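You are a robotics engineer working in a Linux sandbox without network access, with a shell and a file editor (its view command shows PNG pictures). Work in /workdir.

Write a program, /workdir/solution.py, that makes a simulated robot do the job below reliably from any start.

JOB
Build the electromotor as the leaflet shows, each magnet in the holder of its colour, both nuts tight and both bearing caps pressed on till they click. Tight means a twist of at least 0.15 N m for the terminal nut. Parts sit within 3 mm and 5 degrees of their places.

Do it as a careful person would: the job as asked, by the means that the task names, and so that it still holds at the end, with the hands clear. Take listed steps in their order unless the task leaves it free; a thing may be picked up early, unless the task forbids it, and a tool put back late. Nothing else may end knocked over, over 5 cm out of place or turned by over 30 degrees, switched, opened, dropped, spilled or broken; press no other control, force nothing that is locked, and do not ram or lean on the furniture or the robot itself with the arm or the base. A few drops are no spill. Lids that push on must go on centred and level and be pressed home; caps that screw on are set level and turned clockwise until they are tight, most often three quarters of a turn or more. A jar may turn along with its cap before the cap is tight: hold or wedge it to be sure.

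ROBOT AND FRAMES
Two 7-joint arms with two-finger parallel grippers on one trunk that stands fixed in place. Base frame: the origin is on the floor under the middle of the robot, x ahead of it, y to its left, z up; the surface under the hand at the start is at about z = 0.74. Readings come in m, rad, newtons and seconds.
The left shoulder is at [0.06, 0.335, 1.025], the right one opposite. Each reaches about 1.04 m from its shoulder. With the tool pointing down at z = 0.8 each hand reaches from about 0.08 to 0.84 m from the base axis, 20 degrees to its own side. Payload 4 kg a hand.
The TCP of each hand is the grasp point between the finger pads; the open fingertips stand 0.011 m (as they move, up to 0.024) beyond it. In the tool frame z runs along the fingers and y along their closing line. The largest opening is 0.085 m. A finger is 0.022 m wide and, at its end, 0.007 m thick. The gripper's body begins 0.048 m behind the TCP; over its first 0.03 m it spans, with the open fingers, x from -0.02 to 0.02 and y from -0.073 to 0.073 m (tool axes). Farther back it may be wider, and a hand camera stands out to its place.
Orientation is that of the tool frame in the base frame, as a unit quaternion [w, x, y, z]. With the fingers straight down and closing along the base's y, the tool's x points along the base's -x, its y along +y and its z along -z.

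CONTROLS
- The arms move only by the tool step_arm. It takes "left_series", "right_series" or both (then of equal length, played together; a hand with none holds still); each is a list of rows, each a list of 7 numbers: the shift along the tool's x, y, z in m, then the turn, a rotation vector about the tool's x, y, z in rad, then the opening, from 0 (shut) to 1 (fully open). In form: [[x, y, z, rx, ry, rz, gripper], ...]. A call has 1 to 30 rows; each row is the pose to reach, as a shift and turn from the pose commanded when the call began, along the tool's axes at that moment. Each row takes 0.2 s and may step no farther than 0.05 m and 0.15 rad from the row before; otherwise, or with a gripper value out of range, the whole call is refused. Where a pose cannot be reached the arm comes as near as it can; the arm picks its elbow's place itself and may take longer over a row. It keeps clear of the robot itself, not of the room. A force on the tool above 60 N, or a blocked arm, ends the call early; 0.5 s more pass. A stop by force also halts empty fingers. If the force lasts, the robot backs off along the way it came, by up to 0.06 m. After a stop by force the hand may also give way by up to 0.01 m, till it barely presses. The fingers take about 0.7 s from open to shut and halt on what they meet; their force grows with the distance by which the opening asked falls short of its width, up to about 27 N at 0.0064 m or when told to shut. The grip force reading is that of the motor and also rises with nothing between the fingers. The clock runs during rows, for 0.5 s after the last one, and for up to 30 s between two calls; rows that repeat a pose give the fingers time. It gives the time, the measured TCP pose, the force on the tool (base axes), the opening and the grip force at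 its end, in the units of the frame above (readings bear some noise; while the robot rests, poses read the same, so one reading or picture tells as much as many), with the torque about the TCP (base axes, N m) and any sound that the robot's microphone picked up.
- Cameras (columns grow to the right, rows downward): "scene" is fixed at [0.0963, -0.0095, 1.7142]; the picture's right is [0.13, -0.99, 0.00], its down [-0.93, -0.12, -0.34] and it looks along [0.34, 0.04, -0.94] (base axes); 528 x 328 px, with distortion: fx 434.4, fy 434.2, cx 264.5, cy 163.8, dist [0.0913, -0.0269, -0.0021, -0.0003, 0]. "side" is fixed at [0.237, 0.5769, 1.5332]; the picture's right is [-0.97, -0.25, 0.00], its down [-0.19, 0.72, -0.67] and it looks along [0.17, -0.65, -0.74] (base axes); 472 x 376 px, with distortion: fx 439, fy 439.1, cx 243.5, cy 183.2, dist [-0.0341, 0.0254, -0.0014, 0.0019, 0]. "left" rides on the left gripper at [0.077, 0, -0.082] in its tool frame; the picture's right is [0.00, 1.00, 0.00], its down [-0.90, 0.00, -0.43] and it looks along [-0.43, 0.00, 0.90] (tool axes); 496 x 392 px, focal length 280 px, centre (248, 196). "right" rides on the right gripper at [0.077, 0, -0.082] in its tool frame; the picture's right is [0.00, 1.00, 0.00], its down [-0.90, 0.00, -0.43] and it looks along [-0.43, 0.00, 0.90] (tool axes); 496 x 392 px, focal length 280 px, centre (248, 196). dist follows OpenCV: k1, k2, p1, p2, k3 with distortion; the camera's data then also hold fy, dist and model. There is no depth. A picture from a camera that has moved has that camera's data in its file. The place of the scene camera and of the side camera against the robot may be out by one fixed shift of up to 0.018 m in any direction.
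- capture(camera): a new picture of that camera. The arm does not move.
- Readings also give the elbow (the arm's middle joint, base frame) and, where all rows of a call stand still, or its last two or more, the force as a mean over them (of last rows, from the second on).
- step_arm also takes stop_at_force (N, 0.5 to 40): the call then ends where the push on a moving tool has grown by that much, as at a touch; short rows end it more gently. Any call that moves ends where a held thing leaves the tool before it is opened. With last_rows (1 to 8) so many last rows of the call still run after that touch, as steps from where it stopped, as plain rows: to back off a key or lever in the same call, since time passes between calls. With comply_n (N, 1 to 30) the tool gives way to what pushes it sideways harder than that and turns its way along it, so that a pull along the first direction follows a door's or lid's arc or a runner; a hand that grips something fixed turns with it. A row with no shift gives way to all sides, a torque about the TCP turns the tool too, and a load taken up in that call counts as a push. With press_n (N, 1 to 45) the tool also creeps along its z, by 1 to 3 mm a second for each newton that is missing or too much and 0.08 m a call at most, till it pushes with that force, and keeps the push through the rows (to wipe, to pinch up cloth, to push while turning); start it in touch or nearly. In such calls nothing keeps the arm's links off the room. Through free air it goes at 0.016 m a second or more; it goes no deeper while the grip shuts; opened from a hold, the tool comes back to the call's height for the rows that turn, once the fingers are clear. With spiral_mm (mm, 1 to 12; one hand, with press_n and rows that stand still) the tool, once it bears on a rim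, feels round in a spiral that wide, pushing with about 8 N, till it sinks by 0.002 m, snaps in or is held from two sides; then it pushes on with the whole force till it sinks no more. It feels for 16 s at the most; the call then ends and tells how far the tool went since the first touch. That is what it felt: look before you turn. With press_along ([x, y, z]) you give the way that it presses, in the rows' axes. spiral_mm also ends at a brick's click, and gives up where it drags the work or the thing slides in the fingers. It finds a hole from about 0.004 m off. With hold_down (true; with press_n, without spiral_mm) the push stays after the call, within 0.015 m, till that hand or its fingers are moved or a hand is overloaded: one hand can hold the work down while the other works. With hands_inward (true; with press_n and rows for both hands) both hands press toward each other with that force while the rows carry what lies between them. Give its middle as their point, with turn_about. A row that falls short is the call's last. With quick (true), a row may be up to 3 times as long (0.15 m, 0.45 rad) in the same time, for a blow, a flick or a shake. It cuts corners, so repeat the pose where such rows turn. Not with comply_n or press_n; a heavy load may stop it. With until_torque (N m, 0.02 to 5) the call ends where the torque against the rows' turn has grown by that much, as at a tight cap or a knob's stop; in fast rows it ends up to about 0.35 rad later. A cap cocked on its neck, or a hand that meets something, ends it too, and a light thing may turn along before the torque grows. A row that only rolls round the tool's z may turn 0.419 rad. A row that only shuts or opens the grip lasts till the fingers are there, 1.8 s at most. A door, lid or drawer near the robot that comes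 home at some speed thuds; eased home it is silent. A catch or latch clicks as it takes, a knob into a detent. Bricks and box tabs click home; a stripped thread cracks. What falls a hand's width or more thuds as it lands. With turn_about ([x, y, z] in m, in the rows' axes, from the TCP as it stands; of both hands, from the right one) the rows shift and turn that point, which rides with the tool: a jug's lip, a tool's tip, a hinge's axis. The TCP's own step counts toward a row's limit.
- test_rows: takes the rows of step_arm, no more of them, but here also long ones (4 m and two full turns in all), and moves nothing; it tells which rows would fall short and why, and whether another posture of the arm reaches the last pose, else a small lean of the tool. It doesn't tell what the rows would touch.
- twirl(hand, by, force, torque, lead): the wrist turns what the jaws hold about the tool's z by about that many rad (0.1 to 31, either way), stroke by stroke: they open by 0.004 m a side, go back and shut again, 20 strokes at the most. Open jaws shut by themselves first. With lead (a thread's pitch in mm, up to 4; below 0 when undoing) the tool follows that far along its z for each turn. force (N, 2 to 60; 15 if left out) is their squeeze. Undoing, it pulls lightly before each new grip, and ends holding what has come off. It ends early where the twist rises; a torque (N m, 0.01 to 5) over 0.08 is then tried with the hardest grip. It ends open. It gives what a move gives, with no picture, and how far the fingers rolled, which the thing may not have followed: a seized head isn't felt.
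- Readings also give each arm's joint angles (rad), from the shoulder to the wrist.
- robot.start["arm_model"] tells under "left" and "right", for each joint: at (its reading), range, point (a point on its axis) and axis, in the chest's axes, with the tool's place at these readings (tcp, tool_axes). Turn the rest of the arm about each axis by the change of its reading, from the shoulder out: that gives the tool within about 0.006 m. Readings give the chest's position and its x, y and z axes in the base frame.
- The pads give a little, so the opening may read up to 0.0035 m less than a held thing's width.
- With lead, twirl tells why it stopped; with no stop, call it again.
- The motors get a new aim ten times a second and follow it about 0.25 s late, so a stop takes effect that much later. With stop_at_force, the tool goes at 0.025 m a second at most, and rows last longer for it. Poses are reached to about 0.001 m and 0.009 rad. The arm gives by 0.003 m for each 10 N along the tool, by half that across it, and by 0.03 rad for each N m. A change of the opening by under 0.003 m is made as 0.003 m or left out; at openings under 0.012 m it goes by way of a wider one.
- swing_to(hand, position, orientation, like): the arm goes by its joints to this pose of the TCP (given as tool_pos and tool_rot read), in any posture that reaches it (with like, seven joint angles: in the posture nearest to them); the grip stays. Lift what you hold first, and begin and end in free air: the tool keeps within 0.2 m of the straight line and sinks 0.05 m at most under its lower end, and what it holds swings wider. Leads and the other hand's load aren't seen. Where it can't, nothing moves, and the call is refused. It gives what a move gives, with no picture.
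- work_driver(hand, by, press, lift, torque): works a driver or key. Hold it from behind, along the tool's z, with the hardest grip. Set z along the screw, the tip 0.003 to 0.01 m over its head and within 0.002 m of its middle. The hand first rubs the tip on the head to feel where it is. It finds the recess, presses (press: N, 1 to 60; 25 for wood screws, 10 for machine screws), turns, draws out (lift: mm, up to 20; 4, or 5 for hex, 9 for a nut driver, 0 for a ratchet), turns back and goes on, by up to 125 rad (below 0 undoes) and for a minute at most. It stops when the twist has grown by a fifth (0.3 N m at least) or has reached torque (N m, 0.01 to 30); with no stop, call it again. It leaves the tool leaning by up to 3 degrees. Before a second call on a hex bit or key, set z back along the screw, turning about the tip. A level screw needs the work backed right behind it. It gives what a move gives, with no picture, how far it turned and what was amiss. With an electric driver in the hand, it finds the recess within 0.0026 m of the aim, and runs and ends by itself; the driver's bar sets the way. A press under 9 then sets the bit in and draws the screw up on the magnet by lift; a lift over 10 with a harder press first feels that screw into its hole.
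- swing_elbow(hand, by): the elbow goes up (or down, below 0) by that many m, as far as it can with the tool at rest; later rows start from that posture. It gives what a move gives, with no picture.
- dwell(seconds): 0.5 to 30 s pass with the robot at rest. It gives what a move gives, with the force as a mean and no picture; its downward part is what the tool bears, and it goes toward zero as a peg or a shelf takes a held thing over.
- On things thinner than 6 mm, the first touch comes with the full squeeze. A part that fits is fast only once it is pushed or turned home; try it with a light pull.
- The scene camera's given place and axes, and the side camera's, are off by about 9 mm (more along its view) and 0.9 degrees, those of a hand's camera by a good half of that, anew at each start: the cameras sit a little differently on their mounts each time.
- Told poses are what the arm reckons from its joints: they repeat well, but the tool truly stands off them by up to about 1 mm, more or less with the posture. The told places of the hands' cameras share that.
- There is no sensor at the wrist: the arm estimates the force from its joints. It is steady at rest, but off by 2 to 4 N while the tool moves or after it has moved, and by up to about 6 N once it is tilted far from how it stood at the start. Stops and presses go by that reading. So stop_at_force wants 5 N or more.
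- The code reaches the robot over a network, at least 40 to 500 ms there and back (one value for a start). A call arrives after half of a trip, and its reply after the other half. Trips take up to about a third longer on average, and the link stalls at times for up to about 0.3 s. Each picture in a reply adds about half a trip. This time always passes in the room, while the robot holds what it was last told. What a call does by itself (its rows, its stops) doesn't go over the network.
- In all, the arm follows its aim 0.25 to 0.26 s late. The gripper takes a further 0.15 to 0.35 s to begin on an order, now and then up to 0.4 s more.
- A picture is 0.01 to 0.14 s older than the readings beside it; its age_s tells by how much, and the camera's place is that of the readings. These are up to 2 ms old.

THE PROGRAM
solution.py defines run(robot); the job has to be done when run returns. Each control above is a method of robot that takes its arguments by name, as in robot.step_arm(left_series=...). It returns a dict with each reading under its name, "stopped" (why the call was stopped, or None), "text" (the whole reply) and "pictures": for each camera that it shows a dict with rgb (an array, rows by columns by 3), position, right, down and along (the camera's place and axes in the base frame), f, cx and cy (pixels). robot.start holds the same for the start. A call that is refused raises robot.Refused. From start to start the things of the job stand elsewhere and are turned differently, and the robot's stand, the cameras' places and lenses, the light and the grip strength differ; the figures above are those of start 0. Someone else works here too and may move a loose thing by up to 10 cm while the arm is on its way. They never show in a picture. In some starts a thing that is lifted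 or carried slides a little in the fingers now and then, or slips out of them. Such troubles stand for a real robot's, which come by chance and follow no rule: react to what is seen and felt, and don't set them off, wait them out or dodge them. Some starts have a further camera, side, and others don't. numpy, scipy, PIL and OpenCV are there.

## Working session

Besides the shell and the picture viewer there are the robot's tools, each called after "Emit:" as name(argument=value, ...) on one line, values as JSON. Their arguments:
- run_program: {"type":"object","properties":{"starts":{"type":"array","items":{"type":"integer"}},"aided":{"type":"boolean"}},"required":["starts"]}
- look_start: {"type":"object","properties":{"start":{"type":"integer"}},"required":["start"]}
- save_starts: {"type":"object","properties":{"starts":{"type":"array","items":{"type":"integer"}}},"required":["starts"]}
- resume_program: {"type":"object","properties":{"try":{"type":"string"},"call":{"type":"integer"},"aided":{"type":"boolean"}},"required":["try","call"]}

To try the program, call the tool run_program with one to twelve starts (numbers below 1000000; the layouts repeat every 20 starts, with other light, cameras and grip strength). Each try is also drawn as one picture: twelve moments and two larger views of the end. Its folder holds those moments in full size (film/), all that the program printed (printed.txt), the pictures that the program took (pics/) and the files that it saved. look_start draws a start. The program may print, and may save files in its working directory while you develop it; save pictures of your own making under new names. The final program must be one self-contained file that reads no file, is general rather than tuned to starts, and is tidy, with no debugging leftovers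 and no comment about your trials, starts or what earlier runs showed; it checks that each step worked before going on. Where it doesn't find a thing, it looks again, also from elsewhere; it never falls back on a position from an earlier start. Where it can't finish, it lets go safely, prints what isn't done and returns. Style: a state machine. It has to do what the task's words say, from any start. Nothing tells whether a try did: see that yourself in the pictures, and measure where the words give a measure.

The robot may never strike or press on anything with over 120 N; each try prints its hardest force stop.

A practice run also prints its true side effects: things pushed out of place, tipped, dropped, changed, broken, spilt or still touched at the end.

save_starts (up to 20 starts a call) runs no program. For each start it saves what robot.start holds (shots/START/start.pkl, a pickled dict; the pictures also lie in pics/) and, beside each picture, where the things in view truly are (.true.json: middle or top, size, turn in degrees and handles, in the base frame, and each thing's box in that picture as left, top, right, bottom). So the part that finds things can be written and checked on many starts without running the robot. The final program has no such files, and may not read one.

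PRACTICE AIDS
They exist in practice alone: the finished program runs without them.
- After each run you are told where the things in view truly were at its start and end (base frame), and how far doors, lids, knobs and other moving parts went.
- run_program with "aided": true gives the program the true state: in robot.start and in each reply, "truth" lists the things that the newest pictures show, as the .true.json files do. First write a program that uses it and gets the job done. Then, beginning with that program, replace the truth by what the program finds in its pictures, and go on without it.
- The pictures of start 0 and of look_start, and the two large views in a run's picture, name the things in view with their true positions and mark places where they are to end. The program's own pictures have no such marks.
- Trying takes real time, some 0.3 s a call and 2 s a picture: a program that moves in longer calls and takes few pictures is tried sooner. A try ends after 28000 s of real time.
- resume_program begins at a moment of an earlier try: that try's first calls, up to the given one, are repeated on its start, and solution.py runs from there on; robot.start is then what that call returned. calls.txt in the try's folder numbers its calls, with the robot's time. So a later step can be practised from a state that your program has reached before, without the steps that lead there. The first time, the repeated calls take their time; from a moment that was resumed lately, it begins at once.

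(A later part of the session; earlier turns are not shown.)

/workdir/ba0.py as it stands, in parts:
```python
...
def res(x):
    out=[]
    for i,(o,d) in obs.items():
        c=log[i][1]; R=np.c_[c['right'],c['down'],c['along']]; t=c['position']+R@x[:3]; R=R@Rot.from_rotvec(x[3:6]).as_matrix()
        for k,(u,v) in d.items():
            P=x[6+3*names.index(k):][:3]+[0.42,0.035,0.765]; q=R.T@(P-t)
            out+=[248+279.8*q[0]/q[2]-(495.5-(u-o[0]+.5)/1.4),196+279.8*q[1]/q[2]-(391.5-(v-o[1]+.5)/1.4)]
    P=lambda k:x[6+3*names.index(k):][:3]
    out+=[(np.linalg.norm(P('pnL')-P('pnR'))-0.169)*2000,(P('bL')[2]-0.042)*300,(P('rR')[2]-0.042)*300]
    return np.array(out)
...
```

```bash
cd /workdir; cat > p1_core.py <<'E'
import math

import cv2
import numpy as np
from scipy.ndimage import map_coordinates
from scipy.spatial.transform import Rotation

MM = 0.001
DEG = math.pi / 180


# ---------------------------------------------------------------- poses (4 x 4 matrices)

def pose(x=0.0, y=0.0, z=0.0, rx=0.0, ry=0.0, rz=0.0):
    """Pose from a shift and a rotation vector."""
    T = np.eye(4)
    T[:3, :3] = cv2.Rodrigues(np.array([rx, ry, rz], float))[0]
    T[:3, 3] = x, y, z
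    return T


def at(x=0.0, y=0.0, z=0.0, yaw=0.0):
    """Upright pose from millimetres and degrees."""
    return pose(x * MM, y * MM, z * MM, rz=yaw * DEG)


def inv(T):
    U = np.eye(4)
    U[:3, :3] = T[:3, :3].T
    U[:3, 3] = -T[:3, :3].T @ T[:3, 3]
    return U


def carry(T, points):
    return np.asarray(points) @ T[:3, :3].T + T[:3, 3]


def unpack(T):
    """Shift and rotation vector of a pose."""
    return np.r_[T[:3, 3], Rotation.from_matrix(T[:3, :3]).as_rotvec()]


def yaw_of(T):
    return math.atan2(T[1, 0], T[0, 0])


def wrap(angle, period=2 * math.pi):
    return (angle + period / 2) % period - period / 2


# ---------------------------------------------------------------- shapes (given in mm)

def rect(length, width, z, x=0.0, y=0.0, cut=0.0):
    """Level rectangle, anticlockwise, its corners cut off by `cut`."""
    a, b = length / 2, width / 2
    ring = [(a, b), (-a, b), (-a, -b), (a, -b)]
    if cut:
        ring = [(a, b - cut), (a - cut, b), (cut - a, b), (-a, b - cut),
                (-a, cut - b), (cut - a, -b), (a - cut, -b), (a, cut - b)]
    return np.array([(x + u, y + v, z) for u, v in ring])


def circle(diameter, z, x=0.0, y=0.0, corners=20):
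    t = np.arange(corners) * 2 * math.pi / corners
    return np.c_[x + diameter / 2 * np.cos(t), y + diameter / 2 * np.sin(t), np.full(corners, z)]


def box(length, width, z0, z1, x=0.0, y=0.0, bevel=0.0):
    """A convex body is a stack of rings with the same number of corners."""
    if not bevel:
        return np.array([rect(length, width, z0, x, y), rect(length, width, z1, x, y)])
    small = length - 2 * bevel, width - 2 * bevel
    return np.array([rect(*small, z0, x, y, 0.05), rect(length, width, z0 + bevel, x, y, bevel),
                     rect(length, width, z1 - bevel, x, y, bevel), rect(*small, z1, x, y, 0.05)])


def rod(diameter, z0, z1, x=0.0, y=0.0, corners=20):
    return np.array([circle(diameter, z0, x, y, corners), circle(diameter, z1, x, y, corners)])


def along_y(body):
    """Lays an upright body down: its z becomes y."""
    return body[..., [1, 2, 0]]


class Shape:
    """Convex bodies and level marks on them, with points along all their edges.

    `screens` are bodies that hide what is behind them but have no edges of their own.
    """

    def __init__(self, bodies=(), marks=(), screens=(), spacing=1.5):
        self.hulls, edges = [], []
        for body in bodies:
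            edges += self._add(np.asarray(body) * MM)
        for body in screens:
            self._add(np.asarray(body) * MM)
        for ring in marks:
            edges += [(a * MM, b * MM, (0, 0, 1), (0, 0, 1.01)) for a, b in zip(ring, np.roll(ring, -1, 0))]
        self.edges = np.array(edges, float).reshape(-1, 4, 3)
        span = self.edges[:, 1] - self.edges[:, 0]
        length = np.linalg.norm(span, axis=1)
        count = np.where(length < 0.5 * MM, 0, np.clip(np.round(length / (spacing * MM)), 1, 24)).astype(int)
        self.edge = np.repeat(np.arange(len(count)), count)
        share = np.concatenate([[]] + [(np.arange(n) + 0.5) / n for n in count if n])
        self.points = self.edges[self.edge, 0] + share[:, None] * span[self.edge]
        self.tangents = span[self.edge] / length[self.edge, None]
        self.faces = self.edges[self.edge, 2:]
        agree = (self.faces[:, 0] * self.faces[:, 1]).sum(1)
        self.crease = (agree < 0.4) | (agree > 1.005)

    def _add(self, rings):
        middle = rings.reshape(-1, 3).mean(0)
        following = np.roll(rings, -1, 1)
        sides = np.cross(following[1:] - rings[:-1], rings[1:] - following[:-1])
        ends = np.cross(rings[[0, -1]], following[[0, -1]]).sum(1)[:, None].repeat(rings.shape[1], 1)
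        normals = np.concatenate([ends[:1], sides, ends[1:]])
        anchors = np.concatenate([rings[:1], rings])
        normals /= np.linalg.norm(normals, axis=2, keepdims=True)
        normals *= np.sign(((anchors - middle) * normals).sum(2, keepdims=True))
        planes = np.concatenate([normals, (normals * anchors).sum(2, keepdims=True)], 2).reshape(-1, 4)
        radius = np.linalg.norm(rings - middle, axis=2).max()
        self.hulls.append((np.unique(planes.round(7), axis=0), middle, radius))
        layers, corners = rings.shape[:2]
        edges = [(rings[i, j], following[i, j], normals[i, j], normals[i + 1, j])
                 for i in range(layers) for j in range(corners)]
        return edges + [(rings[i, j], rings[i + 1, j], normals[i + 1, j], normals[i + 1, j - 1])
                        for i in range(layers - 1) for j in range(corners)]

    def hides(self, eye, points, margin):
        """Which points the bodies, grown by `margin`, hide from the eye (all in the shape's frame)."""
        rays = points - eye
        unit = rays / np.linalg.norm(rays, axis=1, keepdims=True)
        hidden = np.zeros(len(points), bool)
        for planes, middle, radius in self.hulls:
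            near = np.flatnonzero(np.linalg.norm(np.cross(unit, middle - eye), axis=1) < radius + 2 * abs(margin))
            rate = rays[near] @ planes[:, :3].T
            rate[np.abs(rate) < 1e-12] = 1e-12
            t = (planes[:, 3] + margin - planes[:, :3] @ eye) / rate
            enter = np.where(rate < 0, t, 0).max(1, initial=0)
            hidden[near] |= enter < np.where(rate > 0, t, 1).min(1, initial=1)
        return hidden

    def outline(self, eye):
        """Indices of the points that lie on an edge that shows from the eye."""
        front = ((eye - self.points)[:, None] * self.faces).sum(2) > 0
        index = np.flatnonzero((front[:, 0] != front[:, 1]) | (front.all(1) & self.crease))
        return index[~self.hides(eye, self.points[index], -0.02 * MM)]


# ---------------------------------------------------------------- fitting shapes to pictures

class Picture:
    """A pinhole picture that can be searched for edges."""

    def __init__(self, data):
        self.rgb = np.ascontiguousarray(data["rgb"])
        self.f, self.centre = data["f"], np.array([data["cx"], data["cy"]]) - 0.5
        self.smooth = cv2.GaussianBlur(self.rgb.astype(np.float32), (0, 0), 0.6)
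        self.size = np.array(self.rgb.shape[1::-1])
        self.told = np.eye(4)
        axes = np.c_[data["right"], data["down"], data["along"]]
        self.told[:3, :3] = Rotation.from_matrix(axes).as_matrix()
        self.told[:3, 3] = data["position"]

    def project(self, points):
        """Pixels of points that are given in the camera's frame."""
        return self.centre + self.f * points[..., :2] / np.maximum(points[..., 2:], 1e-3)

    def inside(self, pixels, border=3):
        return ((pixels >= border) & (pixels < self.size - border)).all(-1)

    def colours(self, pixels):
        where = np.moveaxis(pixels[..., ::-1], -1, 0)
        return np.stack([map_coordinates(self.smooth[..., c], where, order=1, mode="nearest")
                         for c in range(3)], -1)

    def contrast(self, pixels, normals, reach):
        """Offsets along the normals, and the colour change per pixel at each of them."""
        offsets = np.arange(-math.ceil(2 * reach) - 2, math.ceil(2 * reach) + 3) / 2
        line = pixels[:, None] + offsets[None, :, None] * normals[:, None]
        beside = (normals[:, ::-1] * [1, -1])[:, None]
        profile = sum(self.colours(line + side * beside) for side in (-1, 0, 1)) / 3
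        return offsets[1:-1], np.linalg.norm(profile[:, 2:] - profile[:, :-2], axis=2)

    def edges_near(self, pixels, normals, reach):
        """Offset along each normal to the likeliest edge, and that edge's strength (0 for none)."""
        offsets, change = self.contrast(pixels, normals, reach)
        before, here, after = change[:, :-2], change[:, 1:-1], change[:, 2:]
        peaks = np.where((here >= before) & (here > after) & (here > 5), here, 0)
        best = np.argmax(np.sqrt(peaks) * np.exp(-(offsets[1:-1] / reach) ** 2), 1)
        pick = np.arange(len(best)), best
        bend = np.minimum(before[pick] - 2 * here[pick] + after[pick], -1e-6)
        fine = np.clip(0.25 * (before[pick] - after[pick]) / bend, -0.25, 0.25)
        return offsets[1:-1][best] + fine, peaks[pick]


class Sight:
    """The edges of one shape as they should show in one picture.

    `seen` is the shape's pose in the camera's frame; `others` lists shapes that may be in the
    way, with their poses in that frame.
    """

    def __init__(self, picture, shape, seen, others=()):
        self.picture = picture
        index = shape.outline(inv(seen)[:3, 3])
        self.whole = len(index)
        points = carry(seen, shape.points[index])
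        keep = picture.inside(picture.project(points)) & (points[:, 2] > 0.02)
        for other, other_seen in others:
            back = inv(other_seen)
            keep &= ~other.hides(back[:3, 3], carry(back, points), 0.5 * MM)
        self.index, points = index[keep], points[keep]
        self.points = shape.points[self.index]
        self.pixels = picture.project(points)
        ahead = picture.project(points + 0.1 * MM * shape.tangents[self.index] @ seen[:3, :3].T) - self.pixels
        self.normals = ahead[:, ::-1] * [1, -1] / np.maximum(np.linalg.norm(ahead, axis=1, keepdims=True), 1e-9)
        self.offsets = self.weights = np.zeros(len(points))

    def match(self, reach):
        """Pairs each point with an edge of the picture."""
        self.offsets, strength = self.picture.edges_near(self.pixels, self.normals, reach)
        self.weights = np.minimum(strength / 25, 1)
        return self

    def slide(self, reach):
        """Pairs the points with the picture by the one shift that puts most of them on edges."""
        steps = np.arange(-reach, reach + 0.5)
        shifts = np.stack(np.meshgrid(steps, steps), -1).reshape(-1, 2)
        offsets, change = self.picture.contrast(self.pixels, self.normals, 1.5 * reach)
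        column = np.rint(2 * (shifts @ self.normals.T - offsets[0])).astype(int)
        worth = np.sqrt(np.minimum(change, 60))[np.arange(len(self.pixels)), column].sum(1)
        self.offsets = self.normals @ shifts[np.argmax(worth)]
        self.weights = np.ones(len(self.pixels))
        return self

    def misfit(self, seen):
        moved = self.picture.project(carry(seen, self.points)) - self.pixels
        return (moved * self.normals).sum(1) - self.offsets

    def support(self):
        """Share of the points that lie on an edge of the picture."""
        if len(self.pixels) < 12:
            return 0.0
        self.match(2)
        return float(np.mean((self.weights > 0.25) & (np.abs(self.offsets) < 1)))


def fit(scene, spread, reaches=(4, 3, 2, 1.5), slide=0):
    """Finds the numbers that lay a scene's edges on those of its pictures.

    `scene(numbers)` lists the arguments of a Sight for each shape and picture. The numbers start
    at zero, and `spread` tells how far each is expected to stray from there.
    """
    spread = np.asarray(spread, float)
    free = np.flatnonzero(spread)
    numbers = np.zeros(len(spread))
    for reach in ([0] if slide else []) + list(reaches):
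        sights = [Sight(*term) for term in scene(numbers)]
        sights = [s.match(reach) if reach else s.slide(slide) for s in sights]
        weights = np.concatenate([s.weights for s in sights])

        def misfit(values):
            return np.concatenate([s.misfit(term[2]) for s, term in zip(sights, scene(values))])

        error = misfit(numbers)
        slope = np.stack([(misfit(numbers + 1e-5 * np.eye(len(spread))[k]) - error) / 1e-5 * spread[k]
                          for k in free], 1)
        step = np.zeros(len(free))
        for _ in range(5):
            trust = weights / (1 + ((error + slope @ step) / (reach / 3 or 5)) ** 2)
            step = -np.linalg.solve(slope.T @ (slope * trust[:, None]) + np.eye(len(free)),
                                    slope.T @ (error * trust) + numbers[free] / spread[free])
        numbers[free] += step * spread[free]
    return numbers
E
cat > dev.py <<'E'
import pickle,sys
from p1_core import *
np.set_printoptions(precision=2,suppress=True,linewidth=160)
def q2R(q): return Rotation.from_quat([q[1],q[2],q[3],q[0]]).as_matrix()
def overlay(items,sc=5,pad=15,size=None,gamma=0.75):
    """items: list of Sight (same picture)"""
    pic=items[0].picture; P=np.vstack([s.pixels for s in items]+[np.zeros((0,2))])
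    if len(P)==0: P=np.array([[248,196.]])
    lo=np.maximum(P.min(0)-pad,0).astype(int); hi=np.minimum(P.max(0)+pad,pic.size).astype(int)
    if size: sc=min(size[0]/(hi-lo)[0],size[1]/(hi-lo)[1])
    im=(255*(pic.rgb[lo[1]:hi[1],lo[0]:hi[0],::-1]/255.)**gamma).astype(np.uint8)
    im=cv2.resize(im,None,fx=sc,fy=sc,interpolation=cv2.INTER_CUBIC)
    for s in items:
        s.match(2)
        for p,n,o,w in zip(s.pixels,s.normals,s.offsets,s.weights):
            q=(p-lo+0.5)*sc-0.5
            cv2.circle(im,tuple(np.rint(q*16).astype(int)),22,(255,255,0) if w>0.25 and abs(o)<1 else (255,0,255),-1,cv2.LINE_AA,4)
    if size:
        out=np.zeros((size[1],size[0],3),np.uint8); im=im[:size[1],:size[0]]; out[:im.shape[0],:im.shape[1]]=im; im=out
    return im
def sheet(ims,nc,name='v/a.png'):
    ims=list(ims)
    while len(ims)%nc: ims.append(ims[0]*0)
    cv2.imwrite(name,np.vstack([np.hstack(ims[i:i+nc]) for i in range(0,len(ims),nc)]))
E
cat > g1.py <<'E'
from dev import *
from scipy.optimize import least_squares
log=pickle.load(open('runs/003_start0/log.pkl','rb'))
G=dict(pl=129.5,pw=169.5,pz=15.8,sl=29,sw=17,sz=30,s1=56,s2=-57,tl=48,tw=12,tz=17.5,scx=20,scd=5,scz=19,hx=26,hy=10,hl=15.5,hw=36,hz=42,hz0=29,yw=34,yz=18.5,ux=44,uy=-38,ud=5.5,uz=38,px=22,pd=3.6,pz2=25)
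def base(g):
    g=type('G',(),g)
    B=[box(g.pl,g.pw,1,g.pz)];M=[]
    for y in (g.s1,g.s2):
        B+=[box(g.sl,g.sw,g.pz,g.sz,0,y)]
        for s in (1,-1):
            B+=[box((g.tl-g.sl)/2,g.tw,g.pz,g.tz,s*(g.tl+g.sl)/4,y)]; M+=[circle(g.scd,g.scz,s*g.scx,y,12)]
    for s in (1,-1):
        B+=[box(g.hl,g.hw,g.hz0,g.hz,s*g.hx,g.hy),rod(g.ud,g.pz,g.uz,s*g.ux,g.uy,12),rod(g.pd,g.pz,g.pz2,s*g.px,g.uy,12)]
    return Shape(B,M,[box(2*g.hx+g.hl-1,g.yw,g.pz,g.yz,0,g.hy)]+[box(g.hl-1,g.yw,g.pz,g.hz0,s*g.hx,g.hy) for s in (1,-1)])
FING=Shape(screens=[box(30,40,-80,12,0,s*61.5) for s in (1,-1)])
views=[0,1,2,3,4,15,16,17,18]
pics={i:Picture(log[i][1]) for i in views}
def tool(i):
    T=np.eye(4);T[:3,:3]=log[i][3];T[:3,3]=log[i][2];return T
mount={'L':pose(-0.65e-3,4.64e-3,-6e-3,-.14*DEG,.29*DEG,.55*DEG),'R':np.eye(4)}
W=at(420,35,765)
if __name__=='__main__':
    sh=base(G); seen={}
    for i in views:
        cam=pics[i].told@mount['L' if i<15 else 'R']; S=inv(cam)@W; oth=[(FING,inv(cam)@tool(i))]
        for rep in range(2):
            x=fit(lambda v:[(pics[i],sh,S@pose(*v),oth)],[.01,.01,.01,.02,.02,.02],slide=20 if i>=15 else 5,reaches=(8,6,4,3,3,2)); S=S@pose(*x)
        seen[i]=S; print(i,Sight(pics[i],sh,S,oth).support(),unpack(inv(pics[i].told)@W@inv(S))*[1e3,1e3,1e3,57.3,57.3,57.3])
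    keys=[k for k in G if k not in ('pz','s1','yw','yz')]
    for rep in range(4):
        sh=base(G); ss={i:Sight(pics[i],sh,seen[i],[(FING,inv(pics[i].told@mount['L' if i<15 else 'R'])@tool(i))]).match(3 if rep<2 else 1.5) for i in views}
        def res(x):
            g=dict(G); g.update({k:G[k]+x[j] for j,k in enumerate(keys)}); s2=cache(tuple(x[:len(keys)]),g); out=[]
            for n,i in enumerate(views):
                s=ss[i]; S=seen[i]@pose(*x[len(keys)+6*n:][:6]*1e-3); e=s2.edges[sh.edge[s.index]]
                a=pics[i].project(carry(S,e[:,0])); b=pics[i].project(carry(S,e[:,1])); q=s.pixels+s.normals*s.offsets[:,None]
                d=(b-a)/np.linalg.norm(b-a,axis=1,keepdims=True); out.append(((q-a)[:,0]*d[:,1]-(q-a)[:,1]*d[:,0])*np.sqrt(s.weights))
            return np.r_[np.concatenate(out),x[:len(keys)]*0.3,(g['pl']+g['pw']-299.4)*100]
        C={}
        def cache(k,g):
            if k not in C: C[k]=base(g)
            return C[k]
        r=least_squares(res,np.zeros(len(keys)+6*len(views)),loss='cauchy',f_scale=0.4,max_nfev=8,diff_step=None)
        G.update({k:round(G[k]+float(r.x[j]),2) for j,k in enumerate(keys)})
        for n,i in enumerate(views): seen[i]=seen[i]@pose(*r.x[len(keys)+6*n:][:6]*1e-3)
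        print(np.median(abs(r.fun)))
    print(G); sh=base(G)
    for i in views: print(i,unpack(inv(pics[i].told)@W@inv(seen[i]))*[1e3,1e3,1e3,57.3,57.3,57.3])
    pickle.dump((G,seen),open('g1.pkl','wb'))
    sheet([overlay([Sight(pics[i],sh,seen[i],[(FING,inv(pics[i].told@mount['L' if i<15 else 'R'])@tool(i))])],size=(1000,750)) for i in (0,2,4,18)],2)
E
time python3 g1.py
```

```text
0 0.6940581542351454 [-3.88  4.35 -6.6  -0.35  1.22  0.29]
1 0.799771167048055 [-1.72  3.52 -5.38 -0.61  0.51  0.31]
2 0.7626931567328918 [-0.02  4.08 -5.18 -0.28  0.07  0.29]
3 0.7816901408450704 [ 0.08  3.03 -5.21 -0.41 -0.05  0.08]
4 0.7810718358038768 [ 0.17  2.54 -5.48 -0.65 -0.04 -0.01]
15 0.7215041128084606 [-3.34 -9.49  4.01 -0.16  1.05 -0.12]
16 0.7637614678899083 [  0.54 -10.99   5.69  -0.54  -0.3   -0.33]
17 0.6969339622641509 [  0.4  -11.89   5.46  -1.01  -0.22  -0.42]
18 0.7377622377622378 [  0.37 -11.31   5.87  -0.8   -0.2   -0.3 ]
0.24567533640194528
0.20033250439873093
0.17100663535354932
0.16607395499993327
{'pl': 131.35, 'pw': 172.11, 'pz': 15.8, 'sl': 31.05, 'sw': 18.89, 'sz': 29.93, 's1': 56, 's2': -59.16, 'tl': 49.04, 'tw': 12.5, 'tz': 17.04, 'scx': 20.38, 'scd': 5.21, 'scz': 18.29, 'hx': 26.5, 'hy': 10.16, 'hl': 16.02, 'hw': 36.31, 'hz': 42.12, 'hz0': 29.92, 'yw': 34, 'yz': 18.5, 'ux': 44.86, 'uy': -38.72, 'ud': 6.09, 'uz': 38.01, 'px': 22.09, 'pd': 3.37, 'pz2': 24.62}
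0 [ 0.02  3.37 -8.54 -0.6  -0.17  0.08]
1 [-0.07  3.42 -8.16 -0.58 -0.1   0.09]
2 [ 0.26  2.61 -7.91 -0.77 -0.1   0.12]
3 [ 0.06  2.58 -8.14 -0.62 -0.06  0.08]
4 [ 0.31  2.64 -8.39 -0.71 -0.11  0.03]
15 [  0.21 -11.2    2.78  -0.58  -0.34  -0.34]
16 [  0.88 -11.85   2.92  -0.71  -0.43  -0.4 ]
17 [  0.84 -11.15   2.73  -0.49  -0.34  -0.37]
18 [  0.71 -11.55   2.66  -0.69  -0.3   -0.29]
real	0m9.983s
user	0m15.867s
sys	0m0.212s
```

View /workdir/v/a.png

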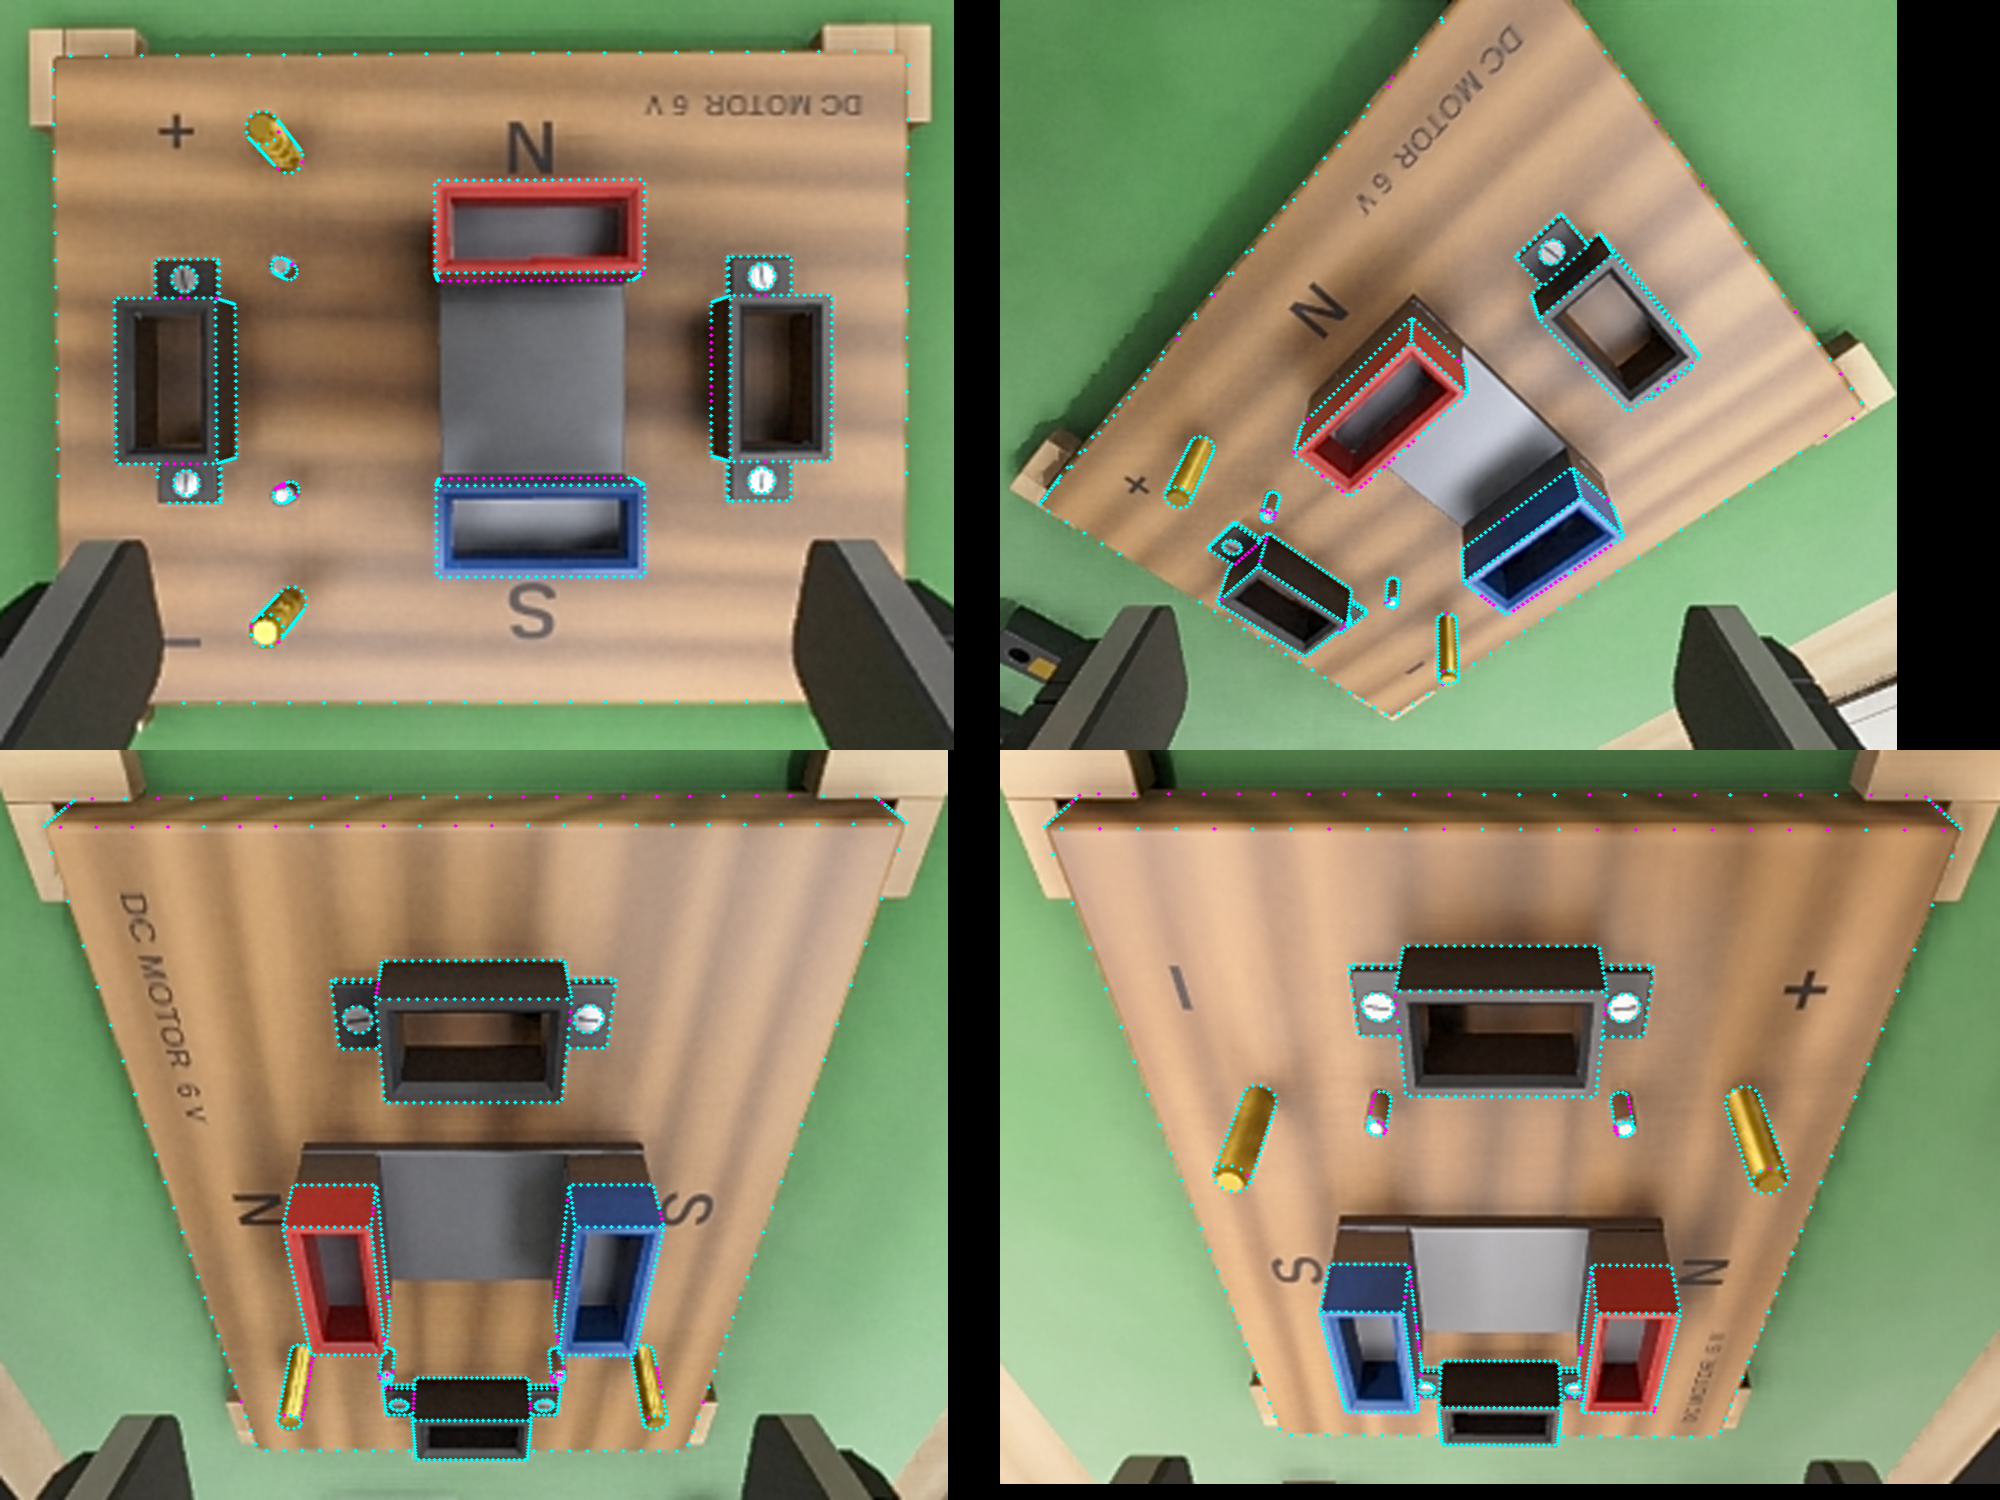

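```bash
cd /workdir; cat >> dev.py <<'E'
from scipy.optimize import least_squares
def geomfit(build,G,keys,terms,nx,reaches=(3,2,1.5,1.5),xprior=0.05):
    """terms(x)-> list of (pic, seen, others); x extra params (mm / mrad)"""
    G=dict(G); X=np.zeros(nx)
    mk=lambda g: build(type('G',(),g))
    for reach in reaches:
        sh=mk(G); ss=[Sight(p,sh,S,o).match(reach) for p,S,o in terms(X*1e-3)]; C={}
        def res(x):
            k=tuple(x[:len(keys)])
            if k not in C: C[k]=mk({**G,**{n:G[n]+x[j] for j,n in enumerate(keys)}})
            out=[]
            for s,(p,S,o) in zip(ss,terms((X+x[len(keys):])*1e-3)):
                e=C[k].edges[sh.edge[s.index]]
                a=p.project(carry(S,e[:,0])); b=p.project(carry(S,e[:,1])); q=s.pixels+s.normals*s.offsets[:,None]
                d=(b-a)/np.linalg.norm(b-a,axis=1,keepdims=True); out.append(((q-a)[:,0]*d[:,1]-(q-a)[:,1]*d[:,0])*np.sqrt(s.weights))
            return np.r_[np.concatenate(out),x[:len(keys)]*0.3,(X+x[len(keys):])*xprior]
        r=least_squares(res,np.zeros(len(keys)+nx),loss='cauchy',f_scale=0.4,max_nfev=8)
        G.update({k:round(G[k]+float(r.x[j]),2) for j,k in enumerate(keys)}); X=X+r.x[len(keys):]
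    print('median',np.median(abs(r.fun)).round(3),G)
    return G,X*1e-3,mk(G)
E
cat > g2.py <<'E'
from g1 import *
G,seen=pickle.load(open('g1.pkl','rb'))
for k in G: G[k]=round(G[k]*0.99,2)
G.update(pl=130,pw=170,pz=16,hz=42,sz=30,hz0=30,uz=38,tz=17.2,scz=18.4)
m0={'L':pose(0.1e-3,2.9e-3,-6.3e-3,-.65*DEG,-.1*DEG,.1*DEG),'R':pose(.7e-3,-11.3e-3,4.6e-3,-.6*DEG,-.35*DEG,-.35*DEG)}
def terms(x):
    out=[]
    for n,i in enumerate(views):
        h=0 if i<15 else 1
        cam=pics[i].told@m0['LR'[h]]@pose(*x[6*h:6*h+6])
        out.append((pics[i],inv(cam)@W@pose(*x[12+6*h:18+6*h]),[(FING,inv(cam)@tool(i))]))
    return out
G,X,sh=geomfit(lambda g:base({k:getattr(g,k) for k in G}),G,[k for k in G if k not in ('pz','yw','yz')],terms,24,reaches=(4,3,2,1.5,1.5))
M={h:m0[h]@pose(*X[6*j:6*j+6]) for j,h in enumerate('LR')}
for h in M: print(h,unpack(M[h])*[1e3,1e3,1e3,57.3,57.3,57.3])
print(X[12:18]*1e3,X[18:]*1e3)
for p,S,o in terms(X):
    x=fit(lambda v:[(p,sh,S@pose(*v),o)],[.01,.01,.01,.02,.02,.02],reaches=(2,1.5)); print(x*1e3)
pickle.dump(M,open('mount0.pkl','wb'))
E
python3 g2.py
```

```text
median 0.194 {'pl': 125.46, 'pw': 164.25, 'pz': 16, 'sl': 29.61, 'sw': 18.03, 'sz': 29.59, 's1': 53.36, 's2': -56.56, 'tl': 46.8, 'tw': 11.9, 'tz': 17.34, 'scx': 19.45, 'scd': 4.97, 'scz': 18.44, 'hx': 25.28, 'hy': 9.57, 'hl': 15.26, 'hw': 34.66, 'hz': 41.26, 'hz0': 29.64, 'yw': 33.66, 'yz': 18.32, 'ux': 42.81, 'uy': -37.06, 'ud': 5.83, 'uz': 37.38, 'px': 21.08, 'pd': 3.21, 'pz2': 24.45}
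L [-0.14  2.55  0.07 -0.63 -0.15  0.25]
R [  0.76 -10.53  10.56  -0.57  -0.39  -0.31]
[-0.56 -0.11 -0.22 -0.47 -1.1  -3.03] [ 0.21  0.46  0.09 -0.16 -0.02 -1.  ]
[-0.06  0.07 -0.17 -0.49  0.88  0.21]
[ 0.05 -0.06 -0.02 -0.38  0.16 -0.2 ]
[-0.1   0.07  0.15  1.61  1.    0.46]
[ 0.02  0.02  0.24 -0.2   1.35 -0.11]
[-0.01  0.07 -0.05  0.93 -1.21 -0.29]
[-0.02  0.01 -0.08 -1.57 -0.2  -0.1 ]
[ 0.02 -0.09  0.16 -0.49  1.39  0.  ]
[-0.02  0.05  0.    1.7  -0.21 -0.16]
[ 0.01 -0.08 -0.05 -1.79 -1.21  0.06]
```

```bash
cd /workdir; sed -i "s/not in ('pz','yw','yz')/not in ('pz','yw','yz','pl','pw')/" g2.py; python3 g2.py
cat > g3.py <<'E'
from g1 import *
M=pickle.load(open('mount0.pkl','rb'))
pics={i:Picture(log[i][1]) for i in range(len(log))}
def cam(i): return pics[i].told@M['L' if i<15 else 'R']
def part(build,G,keys,places,vs,size=(500,500),show=3):
    def terms(x):
        out=[]
        for i in vs:
            for n,P in enumerate(places):
                S=inv(cam(i))@P@pose(x[4*n],x[4*n+1],x[4*n+2],0,0,x[4*n+3])
                if pics[i].inside(pics[i].project(S[:3,3]),10): out.append((pics[i],S,[(FING,inv(cam(i))@tool(i))]))
        return out
    G,X,sh=geomfit(build,G,keys,terms,4*len(places),reaches=(4,3,2,1.5)); print(X*1e3)
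    T=terms(X); print([round(Sight(p,sh,S,o).support(),2) for p,S,o in T])
    return [overlay([Sight(p,sh,S,o)],size=size,pad=8) for p,S,o in T[::max(1,len(T)//show)][:show]]
def post(g):
    B=[box(g.l,g.w,0,g.sz)]
    for s in (1,-1):
        def ring(z,inner,b): 
            outer=g.l/2-b; return rect(outer-inner,g.w-2*b,z,s*(outer+inner)/2)
        B.append(np.array([ring(g.sz,g.sw/2,0),ring(g.cz,g.sw/2,0),ring(g.h-g.b,g.sw/2+(g.cw-g.sw)/2*(g.h-g.b-g.cz)/(g.h-g.cz),0),ring(g.h,g.cw/2,g.b)]))
    return Shape(B)
def cap(g): return Shape([box(g.l,g.w,0,g.h,bevel=g.b),rod(g.d,g.h,g.h2,corners=12)])
def mag(g): return Shape([box(g.l,g.w,0,g.h,bevel=g.b)],screens=[box(17,37,0,6)])
def brush(g): return Shape([box(g.x1-g.x0,g.w,0,g.h,(g.x0+g.x1)/2),box(g.bt,g.bw,g.h,g.bh,g.bx)],[circle(g.d1,g.h,g.h1,0,14),circle(g.d2,g.h,g.h2,0,12),rect(g.a1-g.a0,g.aw,g.h+0.3,(g.a0+g.a1)/2),rect(g.b1-g.b0,g.aw,g.h+0.3,(g.b0+g.b1)/2)])
def nut(g): return Shape([rod(g.d,0,g.h,corners=32)],[circle(g.hd,g.h,corners=14)])
if __name__=='__main__':
  ims=[]
  G=dict(l=24,w=12,h=48,sz=37,sw=4.6,cz=44,cw=9,b=0.8); ims+=part(post,G,[k for k in G if k!='h'],[at(340,270,765),at(340,205,765)],[5,6,7,8],show=4)
  G=dict(l=29,w=17,h=13,b=0.8,d=4.5,h2=14); ims+=part(cap,G,list(G),[at(410,270,765),at(410,205,765)],[9,10,11,12,13,14],show=2)
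  G=dict(l=10,w=30,h=40,b=0.8); ims+=part(mag,G,['l','w','b'],[at(490,275,765),at(490,200,765)],[9,10,11,12,13,14],show=2)
  G=dict(x0=-22.5,x1=21.5,w=16,h=12,bt=0.8,bw=8,bh=45,bx=22,d1=7,h1=-14,d2=5,h2=8.5,a0=-9,a1=4.5,aw=8,b0=12.5,b1=21.5); ims+=part(brush,G,[k for k in G if k not in('x0',)],[at(394,-115,765),at(394,-170,765)],[19,20,21,22],show=3)
  G=dict(d=24,h=14,hd=6.5); ims+=part(nut,G,list(G),[at(330,-230,765),at(395,-230,765)],[19,21,22,23,24],show=1)
  sheet(ims,4)
E
python3 g3.py
```

```text
median 0.191 {'pl': 130, 'pw': 170, 'pz': 16, 'sl': 30.67, 'sw': 18.68, 'sz': 30.06, 's1': 55.3, 's2': -58.57, 'tl': 48.47, 'tw': 12.31, 'tz': 17.43, 'scx': 20.15, 'scd': 5.15, 'scz': 18.51, 'hx': 26.19, 'hy': 9.93, 'hl': 15.81, 'hw': 35.9, 'hz': 42.16, 'hz0': 30.11, 'yw': 33.66, 'yz': 18.32, 'ux': 44.35, 'uy': -38.37, 'ud': 6.04, 'uz': 38.15, 'px': 21.84, 'pd': 3.32, 'pz2': 24.75}
L [-0.17  2.66 -6.01 -0.62 -0.15  0.23]
R [  0.72 -10.95   4.86  -0.58  -0.37  -0.32]
[-0.54 -0.13 -0.54 -0.59 -0.94 -2.82] [ 0.21  0.47 -0.26  0.28  0.21 -0.66]
[-0.05  0.07 -0.15 -0.41  0.78  0.22]
[ 0.05 -0.06 -0.02 -0.41  0.35 -0.21]
[-0.12  0.07  0.14  1.46  1.26  0.44]
[ 0.02  0.03  0.25 -0.2   1.36 -0.21]
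[-0.    0.08 -0.05  0.95 -1.22 -0.22]
[-0.02  0.01 -0.06 -1.63 -0.37 -0.18]
[ 0.04 -0.09  0.14 -0.23  1.1   0.08]
[-0.01  0.05  0.    1.58 -0.29 -0.2 ]
[ 0.01 -0.07 -0.06 -1.8  -1.21  0.06]
median 0.147 {'l': 24.22, 'w': 12.12, 'h': 48, 'sz': 34.39, 'sw': 4.47, 'cz': 41.96, 'cw': 11.84, 'b': 1.98}
[-0.6   0.1   1.24  1.24 -0.77 -0.19  1.26 -1.12]
[0.86, 0.84, 0.82, 0.8, 0.85, 0.86, 0.82, 0.86]
median 0.262 {'l': 29.27, 'w': 16.78, 'h': 12.2, 'b': 0.44, 'd': 4.09, 'h2': 14.81}
[-0.58  0.32 -0.9   0.12 -0.79 -0.09 -0.78  2.15]
[0.75, 0.86, 0.88, 0.93, 0.95, 1.0, 0.97, 0.92, 0.81, 0.75, 0.77, 0.82]
median 0.139 {'l': 9.55, 'w': 29.85, 'h': 40, 'b': -0.43}
[ 0.07  0.11 -1.16 -0.56 -0.39 -0.27 -0.51  1.5 ]
[0.91, 0.93, 0.77, 0.96, 0.94, 0.0, 0.94, 0.92, 0.97, 0.9, 0.88, 0.88]
median 0.255 {'x0': -22.5, 'x1': 21.6, 'w': 15.74, 'h': 11.8, 'bt': 1.08, 'bw': 7.95, 'bh': 46.03, 'bx': 22.39, 'd1': 7.51, 'h1': -13.55, 'd2': 5.48, 'h2': 8.53, 'a0': -8.87, 'a1': 4.77, 'aw': 8.45, 'b0': 12.37, 'b1': 21.75}
[-0.17  0.5  -0.13  1.57 -0.25  0.04 -0.09 -3.23]
[0.93, 0.97, 0.88, 0.92, 0.86, 0.79, 0.97, 0.96]
median 0.309 {'d': 23.09, 'h': 13.72, 'hd': 6.48}
[ -0.44   0.49   1.   -32.51  -0.16   0.33   0.8   -3.51]
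[0.31, 0.38, 0.77, 0.79, 0.68, 0.79, 0.97, 0.81, 0.76, 0.86]
```

View /workdir/v/a.png

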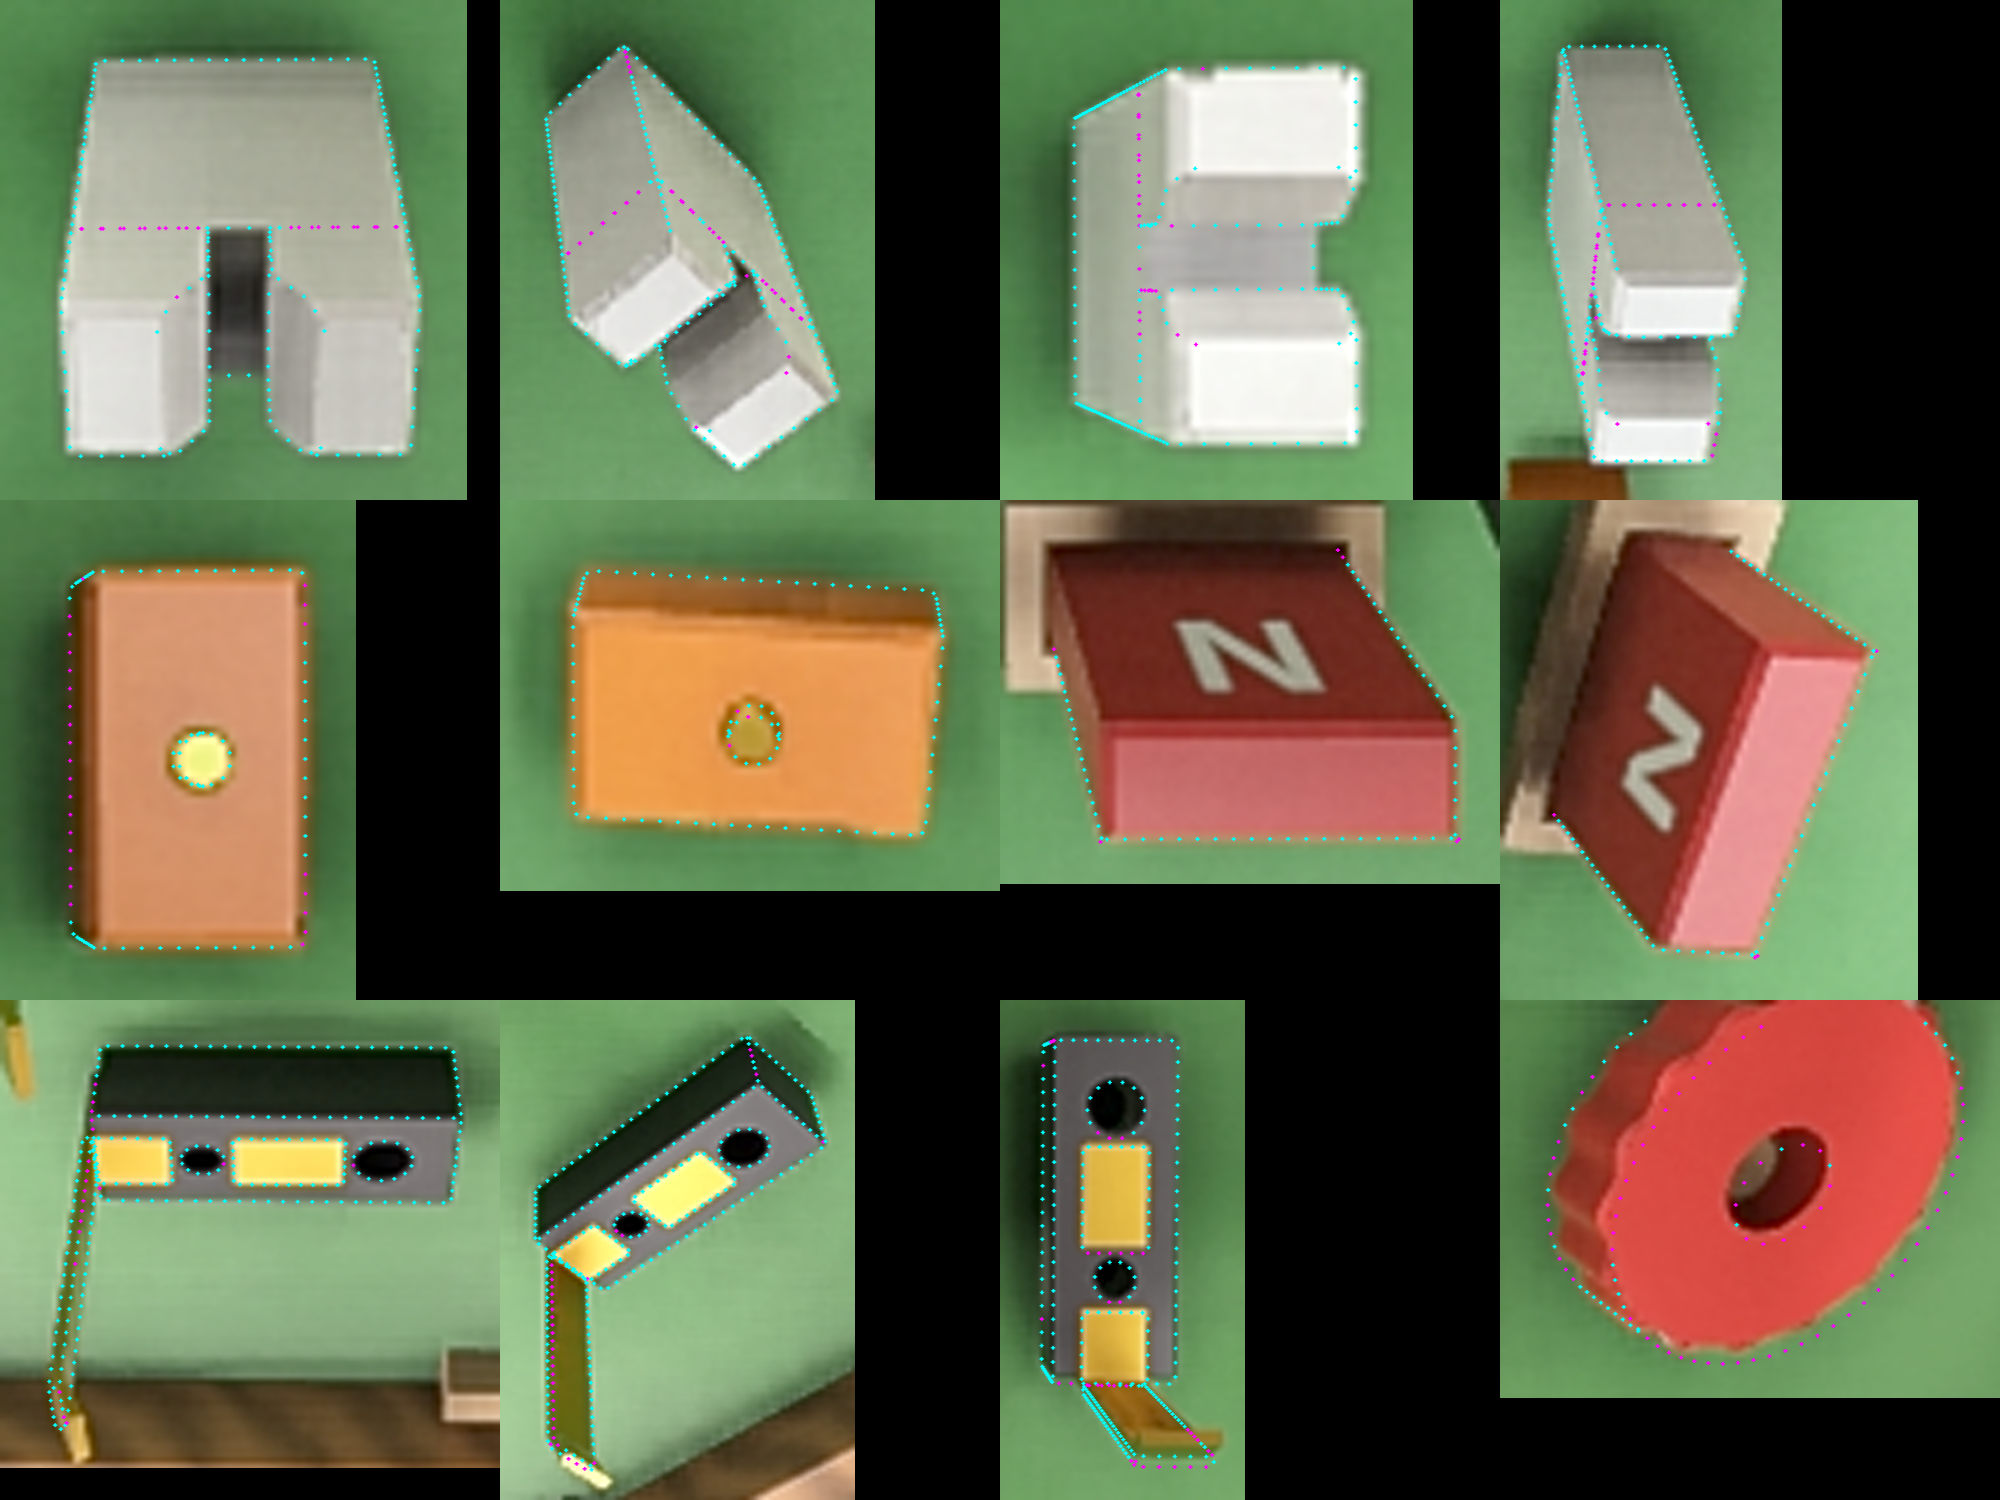

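```bash
cd /workdir; cat > g4.py <<'E'
from g3 import *
s,c=math.sin(25.5*DEG),math.cos(25.5*DEG)
CAMERA=np.array([[0,-c,-s,0.077],[1,0,0,0],[0,-s,c,-0.082],[0,0,0,1]])
def pads(g):
    B=[];S=[]
    for s in (1,-1):
        a=g.hw; r=g.r; k=r*(1-math.sqrt(.5))
        prof=[(a,g.z0),(a,g.z1-r),(a-k,g.z1-k),(a-r,g.z1),(r-a,g.z1),(k-a,g.z1-k),(-a,g.z1-r),(-a,g.z0)]
        B.append(np.array([[(x,s*y,z) for x,z in prof] for y in (g.y0,g.y0+g.t)]))
        S+=[box(15,20,-40,g.z1-6,0,s*(g.y0+g.t+10)),box(36,30,-70,g.z0+3,0,s*(g.y0+g.t+14))]
    return Shape(B,screens=S)
if __name__=='__main__':
  ims=[]
  for h,vs in (('L',[5,7,9,11,0]),('R',[19,21,22,23,15])):
    G=dict(hw=11,r=3,z0=-26.5,z1=11,y0=42.6,t=7.5)
    terms=lambda x:[(pics[i],inv(M[h])@inv(CAMERA)@pose(x[0],x[1],0,x[2],x[3],x[4]),[]) for i in vs]
    G,X,sh=geomfit(pads,G,[k for k in G],terms,5,reaches=(5,4,3,2,1.5,1.5),xprior=0.2); print(X*1e3)
    p,S,o=terms(X)[1]; ims.append(overlay([Sight(p,sh,S,o)],size=(1800,600)))
  def arma(g):
    B=[rod(g.cd,g.c0,g.c1,corners=24),rod(g.sd,g.s0,g.s1,corners=12),rod(g.md,g.m0,g.m1),rod(g.pd,g.p0,g.p1),rod(g.kd,g.k0-1,g.k0+1,corners=12),rod(g.kd,g.k1-1,g.k1+1,corners=12)]
    return Shape([along_y(b) for b in B],screens=[along_y(rod(30,g.c0-9,g.c1+9))]+[box(20,8,-22,3.5,0,y) for y in (g.k0-9,g.k1+9)])
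  G=dict(cd=36,c0=-3,c1=27,sd=4,s0=-72,s1=64,md=13.5,m0=-46,m1=-31,pd=17,p0=65,p1=72,kd=8.5,k0=-49.5,k1=48)
  ims.append(np.hstack(part(arma,G,list(G),[at(510,-173,787)],[25,26,27],size=(600,600))))
  sheet(ims,1)
E
python3 g4.py
```

```text
median 0.051 {'hw': 11.02, 'r': 4.41, 'z0': -27.07, 'z1': 10.65, 'y0': 43.1, 't': 6.74}
[-0.16 -0.05  1.54 -2.64  2.85]
median 0.061 {'hw': 11.04, 'r': 4.71, 'z0': -26.9, 'z1': 10.99, 'y0': 43.19, 't': 6.74}
[ 0.01  0.03 -0.42 -4.84  0.06]
median 0.218 {'cd': 37.82, 'c0': -4.8, 'c1': 27.31, 'sd': 2.97, 's0': -71.53, 's1': 65.2, 'md': 13.58, 'm0': -46.86, 'm1': -30.45, 'pd': 17.78, 'p0': 65.16, 'p1': 71.81, 'kd': 8.35, 'k0': -49.17, 'k1': 47.73}
[-0.42 -0.46  0.07  0.55]
[0.73, 0.72, 0.7]
```

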